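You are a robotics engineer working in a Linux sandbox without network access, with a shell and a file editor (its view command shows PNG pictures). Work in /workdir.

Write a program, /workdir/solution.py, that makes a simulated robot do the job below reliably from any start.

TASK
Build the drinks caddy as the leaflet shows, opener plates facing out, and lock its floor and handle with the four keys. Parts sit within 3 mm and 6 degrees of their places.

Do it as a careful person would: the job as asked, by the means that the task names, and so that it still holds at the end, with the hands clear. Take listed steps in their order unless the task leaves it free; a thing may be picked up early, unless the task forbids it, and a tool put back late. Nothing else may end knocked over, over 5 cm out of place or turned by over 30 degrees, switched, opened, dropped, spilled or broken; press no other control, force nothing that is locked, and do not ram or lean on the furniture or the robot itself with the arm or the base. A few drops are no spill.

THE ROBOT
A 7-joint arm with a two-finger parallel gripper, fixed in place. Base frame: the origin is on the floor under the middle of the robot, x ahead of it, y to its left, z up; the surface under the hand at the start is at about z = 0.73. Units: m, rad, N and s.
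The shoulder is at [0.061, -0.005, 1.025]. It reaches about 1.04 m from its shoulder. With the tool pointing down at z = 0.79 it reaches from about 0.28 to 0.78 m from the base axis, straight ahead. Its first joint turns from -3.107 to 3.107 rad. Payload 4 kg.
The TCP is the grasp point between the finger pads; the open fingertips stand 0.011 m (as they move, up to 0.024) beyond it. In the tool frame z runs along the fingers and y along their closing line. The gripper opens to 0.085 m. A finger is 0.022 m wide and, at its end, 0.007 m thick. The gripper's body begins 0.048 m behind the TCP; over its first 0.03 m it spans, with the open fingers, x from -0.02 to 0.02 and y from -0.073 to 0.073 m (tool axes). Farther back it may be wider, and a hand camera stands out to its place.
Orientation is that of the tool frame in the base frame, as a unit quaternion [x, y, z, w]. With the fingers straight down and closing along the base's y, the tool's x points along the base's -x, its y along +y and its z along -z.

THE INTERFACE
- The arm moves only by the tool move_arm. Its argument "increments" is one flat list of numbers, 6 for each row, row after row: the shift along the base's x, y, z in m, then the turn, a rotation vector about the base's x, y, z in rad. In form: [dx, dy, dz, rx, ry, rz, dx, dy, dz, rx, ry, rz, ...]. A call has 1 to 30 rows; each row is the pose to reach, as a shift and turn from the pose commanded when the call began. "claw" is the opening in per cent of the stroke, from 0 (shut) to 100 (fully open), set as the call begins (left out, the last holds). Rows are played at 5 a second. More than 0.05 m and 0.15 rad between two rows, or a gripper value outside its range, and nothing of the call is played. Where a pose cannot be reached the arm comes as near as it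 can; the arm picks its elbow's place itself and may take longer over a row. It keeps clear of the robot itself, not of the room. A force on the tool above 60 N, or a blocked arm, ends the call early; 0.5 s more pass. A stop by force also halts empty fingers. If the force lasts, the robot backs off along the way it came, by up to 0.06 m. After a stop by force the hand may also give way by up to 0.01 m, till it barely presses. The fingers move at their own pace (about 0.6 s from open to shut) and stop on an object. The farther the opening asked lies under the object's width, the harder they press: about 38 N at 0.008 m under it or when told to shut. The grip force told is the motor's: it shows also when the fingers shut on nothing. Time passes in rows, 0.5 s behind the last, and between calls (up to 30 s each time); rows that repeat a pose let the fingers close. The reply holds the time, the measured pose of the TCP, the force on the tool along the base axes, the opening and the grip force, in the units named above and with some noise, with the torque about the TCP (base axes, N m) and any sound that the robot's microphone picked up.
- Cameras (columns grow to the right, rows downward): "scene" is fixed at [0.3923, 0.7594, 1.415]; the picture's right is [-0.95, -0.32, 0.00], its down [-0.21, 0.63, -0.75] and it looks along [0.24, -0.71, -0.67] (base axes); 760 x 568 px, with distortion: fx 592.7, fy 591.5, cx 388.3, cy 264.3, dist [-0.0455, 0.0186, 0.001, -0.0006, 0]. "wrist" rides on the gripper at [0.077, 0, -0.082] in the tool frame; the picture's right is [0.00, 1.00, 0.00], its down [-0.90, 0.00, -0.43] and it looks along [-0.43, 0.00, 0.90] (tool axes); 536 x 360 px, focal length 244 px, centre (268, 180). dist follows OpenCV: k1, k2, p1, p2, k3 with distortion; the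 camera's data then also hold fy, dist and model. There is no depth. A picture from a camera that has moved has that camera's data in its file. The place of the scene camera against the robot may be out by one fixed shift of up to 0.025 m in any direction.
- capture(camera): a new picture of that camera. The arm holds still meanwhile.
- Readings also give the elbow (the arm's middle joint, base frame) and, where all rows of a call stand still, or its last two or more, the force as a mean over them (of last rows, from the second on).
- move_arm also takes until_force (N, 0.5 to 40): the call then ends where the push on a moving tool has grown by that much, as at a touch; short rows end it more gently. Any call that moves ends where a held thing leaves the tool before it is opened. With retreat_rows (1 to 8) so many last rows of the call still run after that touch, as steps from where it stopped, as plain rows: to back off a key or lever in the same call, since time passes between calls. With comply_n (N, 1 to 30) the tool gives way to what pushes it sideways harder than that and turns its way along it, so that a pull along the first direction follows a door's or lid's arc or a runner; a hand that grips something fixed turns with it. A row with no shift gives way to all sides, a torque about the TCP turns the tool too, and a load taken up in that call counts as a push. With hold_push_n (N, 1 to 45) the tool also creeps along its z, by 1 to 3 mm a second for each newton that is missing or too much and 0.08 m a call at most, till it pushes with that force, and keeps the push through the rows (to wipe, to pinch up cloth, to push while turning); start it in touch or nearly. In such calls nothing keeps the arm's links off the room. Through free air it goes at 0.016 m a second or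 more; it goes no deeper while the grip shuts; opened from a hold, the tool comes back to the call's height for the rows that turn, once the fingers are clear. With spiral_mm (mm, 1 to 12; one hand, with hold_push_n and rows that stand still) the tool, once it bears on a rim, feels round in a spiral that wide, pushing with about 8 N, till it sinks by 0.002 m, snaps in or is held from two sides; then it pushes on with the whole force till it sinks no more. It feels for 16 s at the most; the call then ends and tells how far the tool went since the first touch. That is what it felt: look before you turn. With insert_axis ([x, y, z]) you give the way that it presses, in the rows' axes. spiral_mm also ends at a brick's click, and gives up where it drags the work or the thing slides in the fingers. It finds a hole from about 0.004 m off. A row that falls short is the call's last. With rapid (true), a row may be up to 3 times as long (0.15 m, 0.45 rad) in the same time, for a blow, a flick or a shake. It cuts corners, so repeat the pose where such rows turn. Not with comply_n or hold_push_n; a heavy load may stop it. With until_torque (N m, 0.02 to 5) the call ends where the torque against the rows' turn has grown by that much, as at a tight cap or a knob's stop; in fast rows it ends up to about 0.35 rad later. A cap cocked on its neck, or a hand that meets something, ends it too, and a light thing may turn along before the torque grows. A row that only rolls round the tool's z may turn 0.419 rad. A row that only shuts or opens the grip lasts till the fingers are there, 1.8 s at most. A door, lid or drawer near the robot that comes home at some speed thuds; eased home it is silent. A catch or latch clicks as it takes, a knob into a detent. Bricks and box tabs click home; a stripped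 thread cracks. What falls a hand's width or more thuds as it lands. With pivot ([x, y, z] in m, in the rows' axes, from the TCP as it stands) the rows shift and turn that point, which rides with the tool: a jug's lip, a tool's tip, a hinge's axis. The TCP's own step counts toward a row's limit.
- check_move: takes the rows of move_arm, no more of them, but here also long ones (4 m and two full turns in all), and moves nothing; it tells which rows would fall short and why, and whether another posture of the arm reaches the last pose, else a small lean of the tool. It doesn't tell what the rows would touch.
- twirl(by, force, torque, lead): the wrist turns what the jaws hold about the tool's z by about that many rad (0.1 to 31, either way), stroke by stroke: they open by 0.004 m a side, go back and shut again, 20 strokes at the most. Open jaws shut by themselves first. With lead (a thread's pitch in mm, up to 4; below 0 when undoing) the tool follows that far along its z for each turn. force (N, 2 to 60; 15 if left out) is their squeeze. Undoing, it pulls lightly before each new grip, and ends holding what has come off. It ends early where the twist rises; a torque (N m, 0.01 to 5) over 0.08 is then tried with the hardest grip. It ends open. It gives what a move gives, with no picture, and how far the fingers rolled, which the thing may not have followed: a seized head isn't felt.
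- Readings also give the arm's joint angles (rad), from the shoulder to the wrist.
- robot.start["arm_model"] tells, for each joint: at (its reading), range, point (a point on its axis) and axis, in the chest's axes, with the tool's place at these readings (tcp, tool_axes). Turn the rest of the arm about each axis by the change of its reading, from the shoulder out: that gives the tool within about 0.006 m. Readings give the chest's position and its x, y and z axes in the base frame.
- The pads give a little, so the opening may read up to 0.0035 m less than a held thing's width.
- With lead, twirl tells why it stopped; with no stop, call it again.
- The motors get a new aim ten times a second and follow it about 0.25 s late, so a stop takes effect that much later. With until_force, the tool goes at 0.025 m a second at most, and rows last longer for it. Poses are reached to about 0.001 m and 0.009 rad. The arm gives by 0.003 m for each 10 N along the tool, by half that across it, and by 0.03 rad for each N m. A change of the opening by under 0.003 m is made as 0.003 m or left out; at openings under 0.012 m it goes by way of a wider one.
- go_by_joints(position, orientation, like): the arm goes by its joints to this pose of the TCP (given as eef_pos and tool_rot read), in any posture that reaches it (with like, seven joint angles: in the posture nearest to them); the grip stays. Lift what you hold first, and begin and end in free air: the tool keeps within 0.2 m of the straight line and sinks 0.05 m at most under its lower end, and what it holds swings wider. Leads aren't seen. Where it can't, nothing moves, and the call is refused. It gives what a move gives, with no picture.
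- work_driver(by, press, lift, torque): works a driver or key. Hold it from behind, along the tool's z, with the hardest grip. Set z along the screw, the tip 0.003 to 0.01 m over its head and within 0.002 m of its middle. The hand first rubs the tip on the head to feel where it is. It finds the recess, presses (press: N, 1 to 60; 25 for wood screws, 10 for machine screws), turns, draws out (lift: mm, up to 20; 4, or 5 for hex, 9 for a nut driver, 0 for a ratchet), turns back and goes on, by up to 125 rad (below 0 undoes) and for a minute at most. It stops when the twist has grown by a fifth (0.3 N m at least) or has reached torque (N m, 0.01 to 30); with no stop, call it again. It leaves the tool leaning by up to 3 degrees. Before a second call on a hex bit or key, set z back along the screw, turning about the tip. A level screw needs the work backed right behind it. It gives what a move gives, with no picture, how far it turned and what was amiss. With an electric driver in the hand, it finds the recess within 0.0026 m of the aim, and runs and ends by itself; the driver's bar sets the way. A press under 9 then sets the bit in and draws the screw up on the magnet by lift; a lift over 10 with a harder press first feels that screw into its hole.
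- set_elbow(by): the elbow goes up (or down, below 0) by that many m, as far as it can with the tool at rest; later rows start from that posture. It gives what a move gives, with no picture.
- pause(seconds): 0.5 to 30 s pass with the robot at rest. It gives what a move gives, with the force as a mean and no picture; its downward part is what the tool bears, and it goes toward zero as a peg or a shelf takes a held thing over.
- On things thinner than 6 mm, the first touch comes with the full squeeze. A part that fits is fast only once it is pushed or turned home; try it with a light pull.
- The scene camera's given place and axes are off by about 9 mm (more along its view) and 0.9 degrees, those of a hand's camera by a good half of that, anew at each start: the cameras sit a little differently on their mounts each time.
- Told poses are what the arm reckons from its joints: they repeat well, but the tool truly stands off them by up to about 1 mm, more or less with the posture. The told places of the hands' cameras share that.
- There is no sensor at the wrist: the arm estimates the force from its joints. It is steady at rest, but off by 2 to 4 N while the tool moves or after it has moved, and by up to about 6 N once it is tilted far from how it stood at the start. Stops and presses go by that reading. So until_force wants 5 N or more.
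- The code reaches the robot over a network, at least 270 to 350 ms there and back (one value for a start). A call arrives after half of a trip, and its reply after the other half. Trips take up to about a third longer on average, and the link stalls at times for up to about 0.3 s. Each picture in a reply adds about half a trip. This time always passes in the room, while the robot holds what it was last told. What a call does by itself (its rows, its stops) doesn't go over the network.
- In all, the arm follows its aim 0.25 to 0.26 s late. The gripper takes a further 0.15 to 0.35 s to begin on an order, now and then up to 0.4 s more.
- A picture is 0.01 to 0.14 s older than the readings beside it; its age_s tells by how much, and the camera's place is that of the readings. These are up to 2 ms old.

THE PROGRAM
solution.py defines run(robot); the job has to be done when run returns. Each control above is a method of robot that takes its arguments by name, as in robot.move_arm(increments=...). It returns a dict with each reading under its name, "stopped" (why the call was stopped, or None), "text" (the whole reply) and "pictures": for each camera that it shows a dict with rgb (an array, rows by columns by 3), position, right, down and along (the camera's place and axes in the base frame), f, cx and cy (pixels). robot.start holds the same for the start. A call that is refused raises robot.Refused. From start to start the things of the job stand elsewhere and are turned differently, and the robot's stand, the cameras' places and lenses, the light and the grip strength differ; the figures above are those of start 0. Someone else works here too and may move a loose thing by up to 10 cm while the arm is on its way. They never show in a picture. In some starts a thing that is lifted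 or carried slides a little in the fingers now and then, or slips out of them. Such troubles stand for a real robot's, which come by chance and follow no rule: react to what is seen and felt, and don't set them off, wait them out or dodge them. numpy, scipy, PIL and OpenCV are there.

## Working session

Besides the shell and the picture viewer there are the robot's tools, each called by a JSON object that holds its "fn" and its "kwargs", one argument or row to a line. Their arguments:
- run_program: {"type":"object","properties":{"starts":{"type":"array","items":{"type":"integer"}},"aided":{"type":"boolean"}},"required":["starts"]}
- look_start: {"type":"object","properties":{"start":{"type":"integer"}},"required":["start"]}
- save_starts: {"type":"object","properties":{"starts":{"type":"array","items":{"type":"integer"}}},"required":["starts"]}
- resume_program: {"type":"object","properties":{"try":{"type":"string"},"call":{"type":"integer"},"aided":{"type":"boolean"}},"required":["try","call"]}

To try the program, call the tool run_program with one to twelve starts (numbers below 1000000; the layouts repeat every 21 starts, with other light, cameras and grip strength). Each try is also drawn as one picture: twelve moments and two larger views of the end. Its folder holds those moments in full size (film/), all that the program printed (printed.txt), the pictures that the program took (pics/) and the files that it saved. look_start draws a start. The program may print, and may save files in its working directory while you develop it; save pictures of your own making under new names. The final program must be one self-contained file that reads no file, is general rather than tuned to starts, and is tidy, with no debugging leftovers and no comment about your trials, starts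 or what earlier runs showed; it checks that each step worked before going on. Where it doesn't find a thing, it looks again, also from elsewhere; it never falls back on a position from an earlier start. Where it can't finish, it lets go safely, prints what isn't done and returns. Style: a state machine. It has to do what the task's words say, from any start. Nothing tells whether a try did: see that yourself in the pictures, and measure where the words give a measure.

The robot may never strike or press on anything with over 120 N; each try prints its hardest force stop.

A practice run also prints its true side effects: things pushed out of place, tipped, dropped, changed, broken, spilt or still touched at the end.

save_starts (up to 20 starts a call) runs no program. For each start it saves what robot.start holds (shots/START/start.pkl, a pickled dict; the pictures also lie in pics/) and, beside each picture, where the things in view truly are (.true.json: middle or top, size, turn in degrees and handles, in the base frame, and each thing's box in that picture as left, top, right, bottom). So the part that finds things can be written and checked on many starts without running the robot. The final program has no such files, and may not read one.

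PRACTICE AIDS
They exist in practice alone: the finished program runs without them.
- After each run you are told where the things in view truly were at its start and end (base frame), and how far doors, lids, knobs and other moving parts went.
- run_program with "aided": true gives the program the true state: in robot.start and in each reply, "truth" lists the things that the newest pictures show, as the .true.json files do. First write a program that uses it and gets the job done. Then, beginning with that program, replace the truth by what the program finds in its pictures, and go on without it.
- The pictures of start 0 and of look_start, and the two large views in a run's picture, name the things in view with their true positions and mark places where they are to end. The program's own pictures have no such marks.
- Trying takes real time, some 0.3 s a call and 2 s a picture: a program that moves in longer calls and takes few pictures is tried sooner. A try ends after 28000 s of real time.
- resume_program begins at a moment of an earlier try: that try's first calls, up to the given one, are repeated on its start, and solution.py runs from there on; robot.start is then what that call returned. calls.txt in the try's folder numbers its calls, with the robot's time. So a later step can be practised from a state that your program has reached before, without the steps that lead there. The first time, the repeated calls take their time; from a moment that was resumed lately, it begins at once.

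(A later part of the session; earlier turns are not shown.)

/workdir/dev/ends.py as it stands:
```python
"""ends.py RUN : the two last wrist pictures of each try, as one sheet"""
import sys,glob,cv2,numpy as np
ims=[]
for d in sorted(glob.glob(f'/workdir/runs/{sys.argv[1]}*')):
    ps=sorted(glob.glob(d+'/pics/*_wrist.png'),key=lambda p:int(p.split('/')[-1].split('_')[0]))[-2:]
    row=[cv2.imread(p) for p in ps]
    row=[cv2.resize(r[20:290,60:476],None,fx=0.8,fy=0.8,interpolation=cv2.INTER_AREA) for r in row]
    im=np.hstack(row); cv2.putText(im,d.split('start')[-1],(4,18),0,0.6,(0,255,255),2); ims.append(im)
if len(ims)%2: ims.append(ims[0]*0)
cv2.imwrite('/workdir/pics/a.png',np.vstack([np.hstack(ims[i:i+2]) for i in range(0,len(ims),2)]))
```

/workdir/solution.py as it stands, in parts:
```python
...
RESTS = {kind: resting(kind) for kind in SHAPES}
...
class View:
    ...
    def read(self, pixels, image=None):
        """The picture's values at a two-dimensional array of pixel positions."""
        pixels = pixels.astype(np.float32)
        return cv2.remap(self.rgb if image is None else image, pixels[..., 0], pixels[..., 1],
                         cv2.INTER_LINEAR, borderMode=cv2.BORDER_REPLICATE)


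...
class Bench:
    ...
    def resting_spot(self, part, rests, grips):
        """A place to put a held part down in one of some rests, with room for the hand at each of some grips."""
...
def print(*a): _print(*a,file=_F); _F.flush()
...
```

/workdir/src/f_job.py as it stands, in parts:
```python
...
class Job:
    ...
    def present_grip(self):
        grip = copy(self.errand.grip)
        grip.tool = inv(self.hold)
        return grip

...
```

```bash
cd /workdir && ls && cat build.py && sed -n 460,475p src/f_job.py && ./s.sh 039 700
```

```text
build.py
d.sh
dev
pics
runs
s.sh
shots
solution.py
src
src_old1
src_v24
src_v28
src_v35
src_v37
start0
tab.py
"""python build.py [final] [resume RUN PIC [done=N]] [extra.py ...]"""
import glob,sys,re,pickle,base64
s=''.join(open(f).read() for f in sorted(glob.glob('/workdir/src/*.py')))
if 'final' not in sys.argv:
    body=s[s.index('# ------------------------------------------------------------ states'):s.index('\ndef run(')]
    s+='\nSTATES=%r\n'%re.findall(r'    def (\w+)\(self\)',body)+open('/workdir/dev/debug.py').read()
    if 'resume' in sys.argv:
        i=sys.argv.index('resume'); x=pickle.load(open(f'/workdir/runs/{sys.argv[i+1]}/log.pkl','rb'))[int(sys.argv[i+2])]
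        d=dict(things=[(k,p.tolist(),b) for k,p,b in x.get('after') or x['things']],mount=x['mount'].tolist(),zoom=float(x['zoom']),part=x['part'],seat=x['seat'],state=x['state'])
        s+=f'RESUME={d!r}\n'+open('/workdir/dev/resume.py').read(); print('picture was call',x['call'],x['state'],x['seat'])
    for a in sys.argv[1:]:
        if a.endswith('.py'): s+=open(a).read()
else:
    s=re.sub(r'(?m)^ +print\("(!!|    ).*\n','',s)
open('/workdir/solution.py','w').write(s); compile(s,'solution.py','exec'); print(s.count('\n'),'lines')
        self.touch_down(spot)
        self.regrip(self.arm.look())
        return self.lift

    def set_down(self):
        """Puts the held part down at the nearest spot with room, if that can be in the rest that it was bound for."""
        part = self.errand.part
        bound = Thing(part.kind, self.way()[-1])
        spot = self.bench.resting_spot(part, sorted(range(len(RESTS[part.kind])), key=partial(lean, bound)), [self.present_grip()])
        self.bring(raised(spot, HOVER))
        self.touch_down(spot)
        return self.leave

    def stand_end(self):
        """Stands the end on the table before its tenon and takes it anew, so that it is truly upright."""
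        self.sight()
--- 039_start376: handle-park; key-park; Lend; key-park; Rend; Lfk; Rfk; far side; near side; cross; short; h1; handle;  2 hm; Lhk; Rhk; Done: caddy is built and locked. 
--- 039_start379: Lend; Rend; Lfk; Rfk; far side; near side; cross; short; h1; handle; hm; Lhk; Rhk; Done: caddy is built and locked. 
--- 039_start381: handle-park; key-park; Lend; Rend; Lfk; Rfk; far side; near side; cross; short; h1; handle; hm; Lhk; Rhk; Done: caddy is built and locked. 
--- 039_start385: key-park; Lend; handle-park; Rend; Lfk; Rfk; far side; near side; cross; short; h1; handle; Lhk; Rhk; Done: caddy is built and locked. 
--- 039_start386: handle-park; !! approach : handle is not where it was  3 key-park; handle-park; Lend; Rend; Lfk; Rfk; far side; near side; cross; short; h1; handle; hm; Lhk; Rhk; Done: caddy is built and locked. 
--- 039_start387: key-park; floor's site; Lend; Rend; Lfk; Rfk; far side; near side; cross; short;  2 !! retry short does not go in h1; handle; Lhk; Rhk; Done: caddy is built and locked. 
--- 039_start388: handle-park; !! carry : arm did not get to its pose (stopped in row 6: held thing Lthe tool; commanded pose is now measured one) key-park; handle-park; Lend; Rend; Lfk; Rfk; far side; near side; cross; short; h1; handle; !! retry handle does not go in Lhk; !! retry key keeps sliding in fingers Rhk; Done: caddy is built and locked. 
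--- 039_start389: handle-park;  3 key-park; floor's site; Lend; Rend; Lfk; Rfk; far side; near side; cross; short; h1; handle; Lhk; Rhk; !! retry key keeps sliding in fingers Done: caddy is built and locked. 
--- 039_start390: handle-park;  2 key-park; floor's site; Lend; Rend; Lfk; Rfk; far side; near side; cross; short; h1; handle; Lhk; Rhk; Done: caddy is built and locked. 
--- 039_start391: handle-park; key-park; Lend; Rend; Lfk; Rfk; far side; near side; cross; short; h1; handle; hm; Lhk; Rhk; Done: caddy is built and locked. 
--- 039_start392: Lend; Rend; Lfk; Rfk; far side; near side; !! carry : arm did not get to its pose (stopped in row 8: held thing Lthe tool; commanded pose is now measured one) near side; cross; short; h1; handle; hm; Lhk; Rhk; Done: caddy is built and locked. 
--- 039_start393:  3 key-park; floor's site; Lend; Rend; !! carry : arm did not get to its pose (stopped in row 5: held thing Lthe tool; commanded pose is now measured one) end-park; !! carry : arm did not get to its pose (stopped in row 1: held thing Lthe tool; commanded pose is now measured one) end-park; !! park : end is not in fingers end-park; Rend; Lfk; key-park; Rfk; far side; near side; cross; short; !! lift : arm did not get to its pose (stopped in row 3: held thing Lthe tool; commanded pose is now measured one) short; h1; handle; hm; Lhk; Rhk; Done: caddy is built and locked. 
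```

```bash
cd /workdir && python - <<'E'
p='src/f_job.py'
s=open(p).read()
a="""        spot = self.bench.resting_spot(part, sorted(range(len(RESTS[part.kind])), key=partial(lean, bound)), [self.present_grip()])
"""
b="""        rests = sorted(range(len(RESTS[part.kind])), key=partial(lean, bound))
        spot = self.bench.resting_spot(part, rests, [self.present_grip()])
"""
assert a in s
open(p,'w').write(s.replace(a,b))
E
python build.py final; python -m pyflakes solution.py 2>&1 | head; awk 'length>120' solution.py | wc -l; grep -n "print(" solution.py; grep -n "open(\|pickle\|truth" solution.py; python dev/ends.py 039
```

```text
2361 lines
python3.13: No module named pyflakes
29
2312:        print(f"Not sure of the {', '.join(amiss)}." if amiss else "Done: the caddy is built and locked.")
2344:        print(f"Not done, because {self.last_trouble}. Still to be put in: {left or 'nothing'}.")
```

```bash
cd /workdir && sed -n 1,520p solution.py
```

```text
"""Builds the drinks caddy in the order of its leaflet.

The hand camera finds the parts, and models of their edges are laid on its pictures to measure them.
`Job` is the state machine. It surveys the table, and then goes round

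    choose -> approach -> take -> lift -> carry -> align -> insert -> release -> check

for each step: two ends, two floor keys, two sides, two dividers, the handle and its two keys.
The ends and the handle have states of their own for going in. Whatever goes amiss leads to
`recover`, which backs out, so that the table is surveyed anew and the work taken up from there.

Poses are 4 x 4 matrices in metres; sizes and offsets are in millimetres, and most angles in degrees.
"""

from contextlib import suppress
from copy import copy
from functools import lru_cache, partial
from itertools import chain, product

import cv2
import numpy as np
from scipy.ndimage import gaussian_filter1d
from scipy.spatial import ConvexHull
from scipy.spatial.transform import Rotation

MM = 0.001
DEG = np.pi / 180
TABLE = 0.73


# ---------------------------------------------------------------- poses

def turn(vector):
    return Rotation.from_rotvec(vector).as_matrix()


def pose(position=(0, 0, 0), rotation=None):
    out = np.eye(4)
    out[:3, 3] = position
    if rotation is not None:
        out[:3, :3] = rotation
    return out


def shift(x=0.0, y=0.0, z=0.0):
    """A translation given in millimetres."""
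    return pose((x * MM, y * MM, z * MM))


def spin(x=0.0, y=0.0, z=0.0):
    """A rotation vector given in degrees."""
    return pose(rotation=turn(np.array([x, y, z]) * DEG))


def on_table(x, y, yaw):
    return pose((x, y, TABLE), turn([0, 0, yaw]))


def inv(a):
    return pose(-a[:3, :3].T @ a[:3, 3], a[:3, :3].T)


def apply(a, points):
    return np.asarray(points) @ a[:3, :3].T + a[:3, 3]


def from_step(step):
    return pose(step[:3], turn(step[3:6]))


def to_step(a):
    return np.r_[a[:3, 3], Rotation.from_matrix(a[:3, :3]).as_rotvec()]


def step_between(a, b):
    """Shift and turn, in base axes, that lead from pose a to pose b."""
    return np.r_[b[:3, 3] - a[:3, 3], Rotation.from_matrix(b[:3, :3] @ a[:3, :3].T).as_rotvec()]


def stepped(a, step):
    return pose(a[:3, 3] + step[:3], turn(step[3:]) @ a[:3, :3])


def apart(a, b):
    """Distance in millimetres and angle in degrees between two poses."""
    step = step_between(a, b)
    return np.linalg.norm(step[:3]) / MM, np.linalg.norm(step[3:]) / DEG


def heading(a):
    return np.arctan2(a[1, 0], a[0, 0])


def levelled(a, height=TABLE):
    """The upright pose at a given height that is nearest to a."""
    return pose((a[0, 3], a[1, 3], height), turn([0, 0, heading(a)]))


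def wrap(angle):
    return (angle + np.pi) % (2 * np.pi) - np.pi


def between(a, b, length, angle):
    """Evenly spaced poses after a, up to and including b."""
    step = step_between(a, b)
    count = int(np.ceil(max(np.linalg.norm(step[:3]) / length, np.linalg.norm(step[3:]) / angle, 1)))
    return [stepped(a, step * (k + 1) / count) for k in range(count)]


# ---------------------------------------------------------------- shapes

def rectangle(u0, u1, v0, v1):
    return [(u0, v0), (u1, v0), (u1, v1), (u0, v1)]


def mirrored(half):
    """A whole outline from its right half, which is listed from bottom to top."""
    return list(half) + [(-u, v) for u, v in half[::-1]]


class Shape:
    """Convex solids for hiding and collisions, and the edges that a camera can see.

    Outlines are in millimetres, counter-clockwise in the two axes that follow `axis`."""

    def __init__(self):
        self.solids, self.edges = [], []

    @staticmethod
    def _lift(axis, flat, height):
        return np.roll(np.r_[height, flat], axis)

    def solid(self, axis, outline, low, high, spacing=7.0):
        ring = cv2.convexHull(np.array(outline, np.float32))[:, 0].astype(float)
        up = self._lift(axis, (0, 0), 1.0)
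        planes, points = [np.r_[up, high * MM], np.r_[-up, -low * MM]], []
        for a, b in zip(ring, np.roll(ring, -1, 0)):
            normal = np.array([b[1] - a[1], a[0] - b[0]]) / np.linalg.norm(b - a)
            planes.append(np.r_[self._lift(axis, normal, 0), normal @ a * MM])
            for p, q in (((a, low), (b, low)), ((a, high), (b, high)), ((a, low), (a, high))):
                p, q = self._lift(axis, *p), self._lift(axis, *q)
                points.append(np.linspace(p, q, int(np.linalg.norm(q - p) / spacing) + 2) * MM)
        self.solids.append((np.array(planes), np.vstack(points)))
        return self

    def edge(self, a, b, face, other):
        self.edges.append((np.array(a) * MM, np.array(b) * MM, face, other))
        return self

    def rim(self, axis, outline, low, high, faces=(-1, 1), corners=True):
        """The edges of an extruded outline; a clockwise outline is a hole."""
        ring = np.array(outline, float)
        up = self._lift(axis, (0, 0), 1.0)
        runs = np.roll(ring, -1, 0) - ring
        normals = [self._lift(axis, np.array([r[1], -r[0]]) / np.linalg.norm(r), 0) for r in runs]
        for k, a in enumerate(ring):
            for face in faces:
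                level = high if face > 0 else low
                self.edge(self._lift(axis, a, level), self._lift(axis, a + runs[k], level), face * up, normals[k])
            bend = np.cross(normals[k - 1], normals[k]) @ up
            if corners and bend > 0.25:
                self.edge(self._lift(axis, a, low), self._lift(axis, a, high), normals[k - 1], normals[k])
        return self

    def hole(self, axis, outline, low, high):
        return self.rim(axis, outline[::-1], low, high, corners=False)

    def block(self, axis, outline, low, high):
        return self.solid(axis, outline, low, high).rim(axis, outline, low, high)


def floor_shape():
    """Origin on the table under the middle; x runs along the tenons."""
    shape = Shape().solid(2, rectangle(-68, 68, -80, 80), 12, 24).solid(2, rectangle(-112, 112, -25, 25), 12, 24)
    shape.solid(2, rectangle(-62, 62, -76, 76), 0, 12)
    shape.rim(2, mirrored([(68, -80), (68, -25), (112, -25), (112, 25), (68, 25), (68, 80)]), 12, 24)
    for x in (-92.5, 92.5):
        shape.hole(2, rectangle(x - 6.1, x + 6.1, -6.1, 6.1), 12, 24)
    return shape


def end_shape():
    """Origin in the middle of the foot; the opener plate faces +x, the grooves -x."""
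    peak = [(64, 100), (28, 201), (20, 212)]
    shape = Shape().solid(0, rectangle(-80, 80, 0, 100), -9, 9).solid(0, mirrored(peak), -9, 9)
    shape.solid(0, rectangle(-17, 17, 116, 150), 9, 11.5)
    shape.rim(0, mirrored([(80, 0), (80, 100)] + peak), -9, 9)
    shape.hole(0, rectangle(-13.7, 13.7, 172.3, 191.7), -9, 9)
    return shape


def groove_shape():
    """The top of an end's shoulder, with the mouth of a groove that opens toward -x."""
    outline = [(-9, -8), (9, -8), (9, 8), (-9, 8), (-9, 4.4), (-0.5, 4.4), (-0.5, -4.4), (-9, -4.4)]
    return Shape().solid(2, rectangle(-9, 9, -8, 8), -1, 0).rim(2, outline, -1, 0, (1,), False)


def board_shape(thickness, half):
    """A standing board: x across its faces, y along it, origin in the middle of its foot."""
    length, height = np.max(half, 0)
    shape = Shape().solid(0, rectangle(-length, length, 0, height), -thickness / 2, thickness / 2)
    return shape.rim(0, mirrored(half), -thickness / 2, thickness / 2)


def handle_shape():
    shape = Shape().block(2, rectangle(-112, 112, -13, 13), 0, 18)
    for x in (-92.5, 92.5):
        shape.hole(2, rectangle(x - 6.1, x + 6.1, -6.1, 6.1), 0, 18)
    return shape


def key_shape():
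    """Origin at the tip of the shank; the head is long in y."""
    shape = Shape().solid(0, rectangle(-14, 14, 22, 42), -5.5, 5.5, 4)
    shape.solid(0, mirrored([(3.7, 0), (5.5, 4), (5.5, 22)]), -5.5, 5.5, 4)
    shape.rim(0, rectangle(-14, 14, 22, 42), -5.5, 5.5)
    for x in (-1, 1):
        for y in (-1, 1):
            shape.edge((5.5 * x, 5.5 * y, 2), (5.5 * x, 5.5 * y, 22), np.array([x, 0, 0]), np.array([0, y, 0]))
    return shape


def key_block_shape():
    shape = Shape().block(2, rectangle(-88, 88, -18, 18), 0, 24)
    for x in (-66, -22, 22, 66):
        shape.hole(2, rectangle(x - 6.3, x + 6.3, -6.3, 6.3), 0, 24)
    return shape


def leaflet_shape():
    """Origin in the middle of the lower edge; the sheet leans back toward +x."""
    shape = Shape().solid(1, [(0, 0), (265, 186), (0, 193)], -210, 210, 12)
    face, back = np.array([-0.819, 0, 0.574]), np.array([0.819, 0, -0.574])
    corners = [(0, -210, 0), (0, 210, 0), (186, 210, 265), (186, -210, 265)]
    for a, b in zip(corners, corners[1:] + corners[:1]):
        shape.edge(a, b, face, back)
    return shape


SHAPES = {
    "floor": floor_shape(),
    "end": end_shape(),
    "groove": groove_shape(),
    "side": board_shape(8, [(75, 0), (75, 72), (3.5, 72), (3.5, 48)]),
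    "cross divider": board_shape(6, [(67.5, 0), (67.5, 24), (76.5, 24), (76.5, 0), (84, 0), (84, 48), (3.5, 48), (3.5, 24)]),
    "short divider": board_shape(6, [(3.5, 24), (3.5, 0), (67, 0), (67, 48)]),
    "handle": handle_shape(),
    "key": key_shape(),
    "rack": Shape().block(2, rectangle(-73.5, 73.5, -55, 55), 0, 26),
    "key block": key_block_shape(),
    "leaflet": leaflet_shape(),
}
RACK_SLOTS = {"end": shift(-52, 0, 8), "side": shift(4, 0, 8), "divider": shift(56, 0, 8)}


def resting(kind, *turns):
    """The poses in which a part rests on the table, over the origin: upright, then after each of some turns."""
    points = np.vstack([points for _, points in SHAPES[kind].solids])
    poses = [np.eye(4)]
    for turned in turns:
        low, high = apply(turned, points).min(0), apply(turned, points).max(0)
        poses.append(pose(-np.r_[(low + high)[:2] / 2, low[2]]) @ turned)
    return poses


BOARDS = ("side", "cross divider", "short divider")
RESTS = {kind: resting(kind) for kind in SHAPES}
RESTS.update({kind: resting(kind, spin(x=90), spin(y=90), spin(x=180)) for kind in BOARDS})
RESTS.update({"handle": resting("handle", spin(y=90), spin(x=90)), "end": resting("end", spin(y=90), spin(y=-90)),
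              "key": resting("key", spin(x=90), spin(y=90), spin(x=180), spin(x=65))})
# For each rest, the one that is up to a quarter turn nearer to upright.
NEXT_REST = {"key": (0, 0, 0, 2, 0), "handle": (0, 0, 1), "end": (0, 0, 0), **{kind: (0, 0, 1, 1) for kind in BOARDS}}
HALF_TURN = spin(z=180)


def flips(kind):
    """The turns that leave a part the same."""
    return [np.eye(4)] + [HALF_TURN] * (kind not in ("end", "floor"))


def nearest_rest(thing):
    """The number of the rest that a thing is nearest to, and that rest's pose."""
    rests = [(k, rest @ flip) for k, rest in enumerate(RESTS[thing.kind]) for flip in flips(thing.kind)]
    return max(rests, key=lambda rest: rest[1][2, :3] @ thing.place[2, :3])


def lean(thing, rest):
    """The angle in degrees by which a thing is tipped out of one of its rests."""
    cosine = max((RESTS[thing.kind][rest] @ flip)[2, :3] @ thing.place[2, :3] for flip in flips(thing.kind))
    return np.arccos(np.clip(cosine, -1, 1)) / DEG


def is_fallen(thing):
    return lean(thing, 0) > 5


def settled(thing, level):
    """The pose in which a thing comes to rest on some level."""
    rest = nearest_rest(thing)[1]
    return levelled(thing.place @ inv(rest), level) @ rest


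class Thing:
    def __init__(self, kind, place, shape=None):
        self.kind, self.place, self.shape = kind, place, shape or SHAPES[kind]
        self.parkings = 0


class Solids:
    """The convex solids of several things, gathered in one frame."""

    def __init__(self, things):
        self.planes, self.points = [], []
        for thing in things:
            for planes, points in thing.shape.solids:
                normals = planes[:, :3] @ thing.place[:3, :3].T
                self.planes.append(np.c_[normals, planes[:, 3] + normals @ thing.place[:3, 3]])
                self.points.append(apply(thing.place, points))
        self.cloud = np.vstack(self.points + [np.zeros((0, 3))])
        self.low = np.array([p.min(0) for p in self.points]).reshape(-1, 3)
        self.high = np.array([p.max(0) for p in self.points]).reshape(-1, 3)

    def hide(self, points, eye, grow):
        """Which points lie behind a solid, seen from the eye."""
        if not self.planes or not len(points):
            return np.zeros(len(points), bool)
        planes = np.vstack(self.planes)
        first = np.cumsum([0] + [len(p) for p in self.planes[:-1]])
        height = points @ planes[:, :3].T - planes[:, 3] - grow
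        slope = (eye - points) @ planes[:, :3].T
        slope[np.abs(slope) < 1e-9] = 1e-9
        cross = -height / slope
        enter = np.maximum.reduceat(np.where(slope < 0, cross, 0), first, 1)
        leave = np.minimum.reduceat(np.where(slope > 0, cross, 1), first, 1)
        return (np.maximum(enter, 0) < np.minimum(leave, 1)).any(1)

    def gap(self, other, place, reach=0.02):
        """The least distance, up to `reach`, to another set of solids that stands at `place`."""
        best = reach
        if not self.planes:
            return best
        middle = apply(place, (other.low + other.high) / 2)
        half = (other.high - other.low) / 2 @ np.abs(place[:3, :3]).T
        spread = np.maximum(self.low[:, None] - (middle + half), (middle - half) - self.high[:, None]).max(2)
        back = inv(place)
        for i, k in zip(*np.nonzero(spread < reach)):
            if spread[i, k] < best:
                for planes, points in ((self.planes[i], apply(place, other.points[k])),
                                       (other.planes[k], apply(back, self.points[i]))):
                    best = min(best, (points @ planes[:, :3].T - planes[:, 3]).max(1).min())
        return best


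# ---------------------------------------------------------------- the hand

FULL_OPENING = 85.2
OCTAGON = np.array([(np.cos(a), np.sin(a)) for a in (np.arange(8) + 0.5) * np.pi / 4]) * 1.08
CAMERA_MOUNT = pose((0.0769, 0, -0.0803), turn([0, -25.5 * DEG, 0]) @ turn([0, 0, np.pi / 2]))


def finger_swing(opening):
    """How far the finger links are swung in, and how far the tips stand beyond the TCP (mm)."""
    out = 37 - (FULL_OPENING - opening) / 2
    return np.arcsin(37 / 57.5) - np.arcsin(out / 57.5), np.sqrt(57.5 ** 2 - out ** 2) - 33


def finger_shape(opening):
    swing, tip = finger_swing(opening)
    half = opening / 2
    knuckle = (30.6 + 31.5 * np.cos(swing) + 4.1 * np.sin(swing), -83.5 + 31.5 * np.sin(swing) - 4.1 * np.cos(swing))
    shape = Shape()
    for side in (-1, 1):
        def sided(outline):
            return np.array(outline) * (side, 1)

        def links(pivots):
            return sided(np.vstack([np.array(p) + 6.3 * OCTAGON for p in pivots]))

        shape.solid(0, sided(rectangle(half, half + 7, tip - 38, tip)), -11, 11, 4)
        shape.solid(0, sided(rectangle(half + 6, half + 14, tip - 38, tip - 8)), -11, 11, 5)
        shape.solid(0, links([(half + 7.5, tip - 42), (half + 25.5, tip - 46), knuckle, (30.6, -83.5)]), -14, 14)
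        shape.solid(0, links([(half + 7.5, tip - 44.5), (13.2, -77.5)]), -19.5, 19.5)
    shape.solid(0, [(-22, -63), (22, -63), (40, -82), (40, -100), (-40, -100), (-40, -82)], -20, 20)
    for side in (-1, 1):
        inner, ahead, back = np.array([0, -side, 0]), np.array([0, 0, 1]), np.array([-1, 0, 0])
        shape.edge((-10, side * half, tip), (10, side * half, tip), inner, ahead)
        shape.edge((-11, side * half, tip - 2), (-11, side * half, tip - 30), inner, back)
        shape.edge((11, side * (half + 0.5), tip), (11, side * (half + 6), tip), -back, ahead)
    return shape


def hand_shape(opening):
    shape = finger_shape(opening)
    shape.solid(2, 39 * OCTAGON, -190, -96, 10).solid(2, 48 * OCTAGON, -350, -190, 20)
    shape.solid(2, rectangle(-55, -33, -18, 18), -124, -83)
    shape.solid(1, [(-90, 63), (-80, 90), (-108, 102), (-135, 40), (-124, 38)], -16, 16)
    shape.solid(2, rectangle(35, 80, -49, 49), -168, -135, 10)
    return shape


def grasp(point, toward, tilt, roll=0.0, opening=28.0):
    """The tool's pose over an upright part, with the middle of the fingertips at `point` (mm).

    The camera stands toward the bearing `toward`; `tilt` swings the fingertips to the camera's
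    side and `roll` swings them along the closing line (all in degrees)."""
    return (shift(*point) @ spin(z=toward) @ spin(y=-tilt) @ spin(x=180 + roll)
            @ shift(z=-finger_swing(opening)[1]))


# ---------------------------------------------------------------- pictures and edge fitting

class Lens:
    """Corrections to the hand camera's told pose and focal length."""

    def __init__(self):
        self.mount, self.zoom = np.eye(4), 1.0


class View:
    """One picture of the hand camera; the fingers and any `held` things (in the tool's frame) hide a part of it."""

    def __init__(self, picture, opening, lens, held=()):
        self.rgb = picture["rgb"].astype(np.float32)
        axes = np.c_[picture["right"], picture["down"], picture["along"]]
        self.told = pose(picture["position"], Rotation.from_matrix(axes).as_matrix())
        self.tool = self.told @ inv(CAMERA_MOUNT)
        self.focal, self.centre = picture["f"], np.array([picture["cx"], picture["cy"]])
        self.hand = Thing("hand", self.tool, finger_shape(opening))
        self.blinds = Solids([self.hand] + [Thing(t.kind, self.tool @ t.place) for t in held])
        self.lens = lens

    @property
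    def camera(self):
        return self.told @ self.lens.mount

    def project(self, points):
        local = apply(inv(self.camera), points)
        return local[:, :2] / np.maximum(local[:, 2:], 1e-3) * self.focal * self.lens.zoom + self.centre

    def inside(self, pixels, border=3):
        size = np.array(self.rgb.shape[1::-1])
        return ((pixels > border) & (pixels < size - 1 - border)).all(1)

    def sees(self, points, others=None):
        eye = self.camera[:3, 3]
        seen = self.inside(self.project(points))
        seen[seen] = ~self.blinds.hide(points[seen], eye, 1.2 * MM)
        if others is not None:
            seen[seen] = ~others.hide(points[seen], eye, -0.4 * MM)
        return seen

    def read(self, pixels, image=None):
        """The picture's values at a two-dimensional array of pixel positions."""
        pixels = pixels.astype(np.float32)
        return cv2.remap(self.rgb if image is None else image, pixels[..., 0], pixels[..., 1],
                         cv2.INTER_LINEAR, borderMode=cv2.BORDER_REPLICATE)


class Samples:
    """Points on the visible edges of some things, with the picture's contrast across each."""

    STEP, GAMMA = 0.5, 2.4

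    def __init__(self, view, things, others, reach, spacing=3.0):
        self.view, self.reach = view, reach
        play = (0.3 if len(things) > 1 else 0.1) * MM
        eye = view.camera[:3, 3]
        points, runs, labels = [np.zeros((0, 3))], [np.zeros((0, 3))], [np.zeros(0, int)]
        for thing in things:
            local_eye = apply(inv(thing.place), eye)
            for a, b, face, other in thing.shape.edges:
                if max(face @ (local_eye - a), other @ (local_eye - a)) <= 0:
                    continue
                ends = apply(thing.place, [a, b])
                length = min(np.linalg.norm(np.subtract(*view.project(ends))), 400)
                if length > 4:
                    along = np.linspace(1.8 / length, 1 - 1.8 / length, max(int(length / spacing), 1))
                    points.append(ends[0] + along[:, None] * (ends[1] - ends[0]))
                    runs.append(np.tile((b - a) @ thing.place[:3, :3].T / np.linalg.norm(b - a), (len(along), 1)))
                    labels.append(np.full(len(along), len(labels)))
        points, runs, labels = np.vstack(points), np.vstack(runs), np.concatenate(labels)
        if things[0].kind == "hand":
            seen = view.inside(view.project(points))
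        else:
            seen = view.sees(points, Solids(things))
            seen[seen] = ~others.hide(points[seen], eye, 0.2 * MM)
        self.points, labels = points[seen], labels[seen]
        self.count = len(self.points)
        if not self.count:
            return
        self.pixels = view.project(self.points)
        tangent = view.project(self.points + runs[seen] * MM) - self.pixels
        tangent /= np.linalg.norm(tangent, axis=1, keepdims=True)
        self.normal = tangent[:, ::-1] * (1, -1)
        self.weight = 1 / np.maximum(np.bincount(labels)[labels] / 6, 1) / self._crowding(tangent, labels)
        self.play = play * view.focal / np.linalg.norm(self.points - eye, axis=1)
        self._scan(tangent)

    def _crowding(self, tangent, labels):
        """Parallel edges that lie close together in the picture disturb each other."""
        offset = self.pixels[None] - self.pixels[:, None]
        across = np.abs((offset * self.normal[:, None]).sum(2))
        along = np.abs((offset * tangent[:, None]).sum(2))
        near = (across < 2.8) & (along < 3) & (labels[None] != labels[:, None]) & (np.abs(tangent @ tangent.T) > 0.9)
        return np.where(near.any(1), 6.0, 1.0)

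    def _scan(self, tangent):
        self.offsets = np.arange(-self.reach - 3, self.reach + 3.01, self.STEP)
        line = self.pixels[:, None] + self.offsets[None, :, None] * self.normal[:, None]
        colour = sum(self.view.read(line + k * tangent[:, None]) for k in (-1.2, 0, 1.2)) / 3
        level = gaussian_filter1d(colour.mean(2), 2 / self.STEP, axis=1, mode="nearest")
        self.contrast = self._steepness(colour) / (level + 40)
        sharp = self._steepness(255 * (colour / 255) ** self.GAMMA)
        left, middle, right = sharp[:, :-2], sharp[:, 1:-1], sharp[:, 2:]
        peak = (middle > left) & (middle >= right) & (self.contrast[:, 1:-1] > 0.022)
        self.peak_at = self.offsets[1:-1] + self.STEP * 0.5 * (left - right) / np.minimum(left - 2 * middle + right, -1e-6)
        self.peak_size = np.where(peak, np.minimum(self.contrast[:, 1:-1] / 0.09, 1.0), 0)

    def _steepness(self, colour):
        slope = gaussian_filter1d(colour, 0.7 / self.STEP, axis=1, order=1, mode="nearest") / self.STEP
```

```bash
cd /workdir && python - <<'E'
import ast,collections
s=open('solution.py').read(); t=ast.parse(s)
names=collections.Counter(); attrs=collections.Counter()
for n in ast.walk(t):
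    if isinstance(n,ast.Name) and isinstance(n.ctx,ast.Load): names[n.id]+=1
    if isinstance(n,ast.Attribute) and isinstance(n.ctx,ast.Load): attrs[n.attr]+=1
for n in t.body:
    if isinstance(n,(ast.Import,ast.ImportFrom)):
        for a in n.names:
            if not names[a.asname or a.name]: print('import',a.name)
    if isinstance(n,(ast.FunctionDef,ast.ClassDef)) and not names[n.name]: print('def',n.name)
    if isinstance(n,ast.Assign):
        for x in ast.walk(n):
            if isinstance(x,ast.Name) and isinstance(x.ctx,ast.Store) and not names[x.id]: print('const',x.id)
    if isinstance(n,ast.ClassDef):
        for m in n.body:
            if isinstance(m,ast.FunctionDef) and not m.name.startswith('__') and not attrs[m.name]: print('method',n.name,m.name)
for n in ast.walk(t):
    if isinstance(n,ast.Attribute) and isinstance(n.ctx,ast.Store) and not attrs[n.attr]: print('attr',n.attr,n.lineno)
    if isinstance(n,ast.FunctionDef):
        st={x.id:x.lineno for x in ast.walk(n) if isinstance(x,ast.Name) and isinstance(x.ctx,ast.Store)}
        ld={x.id for x in ast.walk(n) if isinstance(x,ast.Name) and isinstance(x.ctx,ast.Load)}
        for k,l in st.items():
            if k not in ld and k!='_': print('local',n.name,k,l)
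        for a in n.args.args:
            if a.arg not in ld and a.arg!='self': print('arg',n.name,a.arg)
E
awk 'length>125 {print FILENAME": "FNR": "length}' solution.py; grep -n "#" solution.py | grep -v "# -----"
```

```text
solution.py: 541: 129
solution.py: 639: 126
solution.py: 1064: 126
solution.py: 1295: 128
solution.py: 1454: 128
solution.py: 1593: 129
solution.py: 1637: 129
solution.py: 1872: 129
solution.py: 1878: 126
solution.py: 1928: 130
solution.py: 1929: 127
solution.py: 1978: 130
solution.py: 2280: 127
solution.py: 2310: 128
271:# For each rest, the one that is up to a quarter turn nearer to upright.
1697:# Tours of the camera: its spots over the table, and the tool's tilt.
1707:# What one step of the leaflet may take before the job is given up.
```

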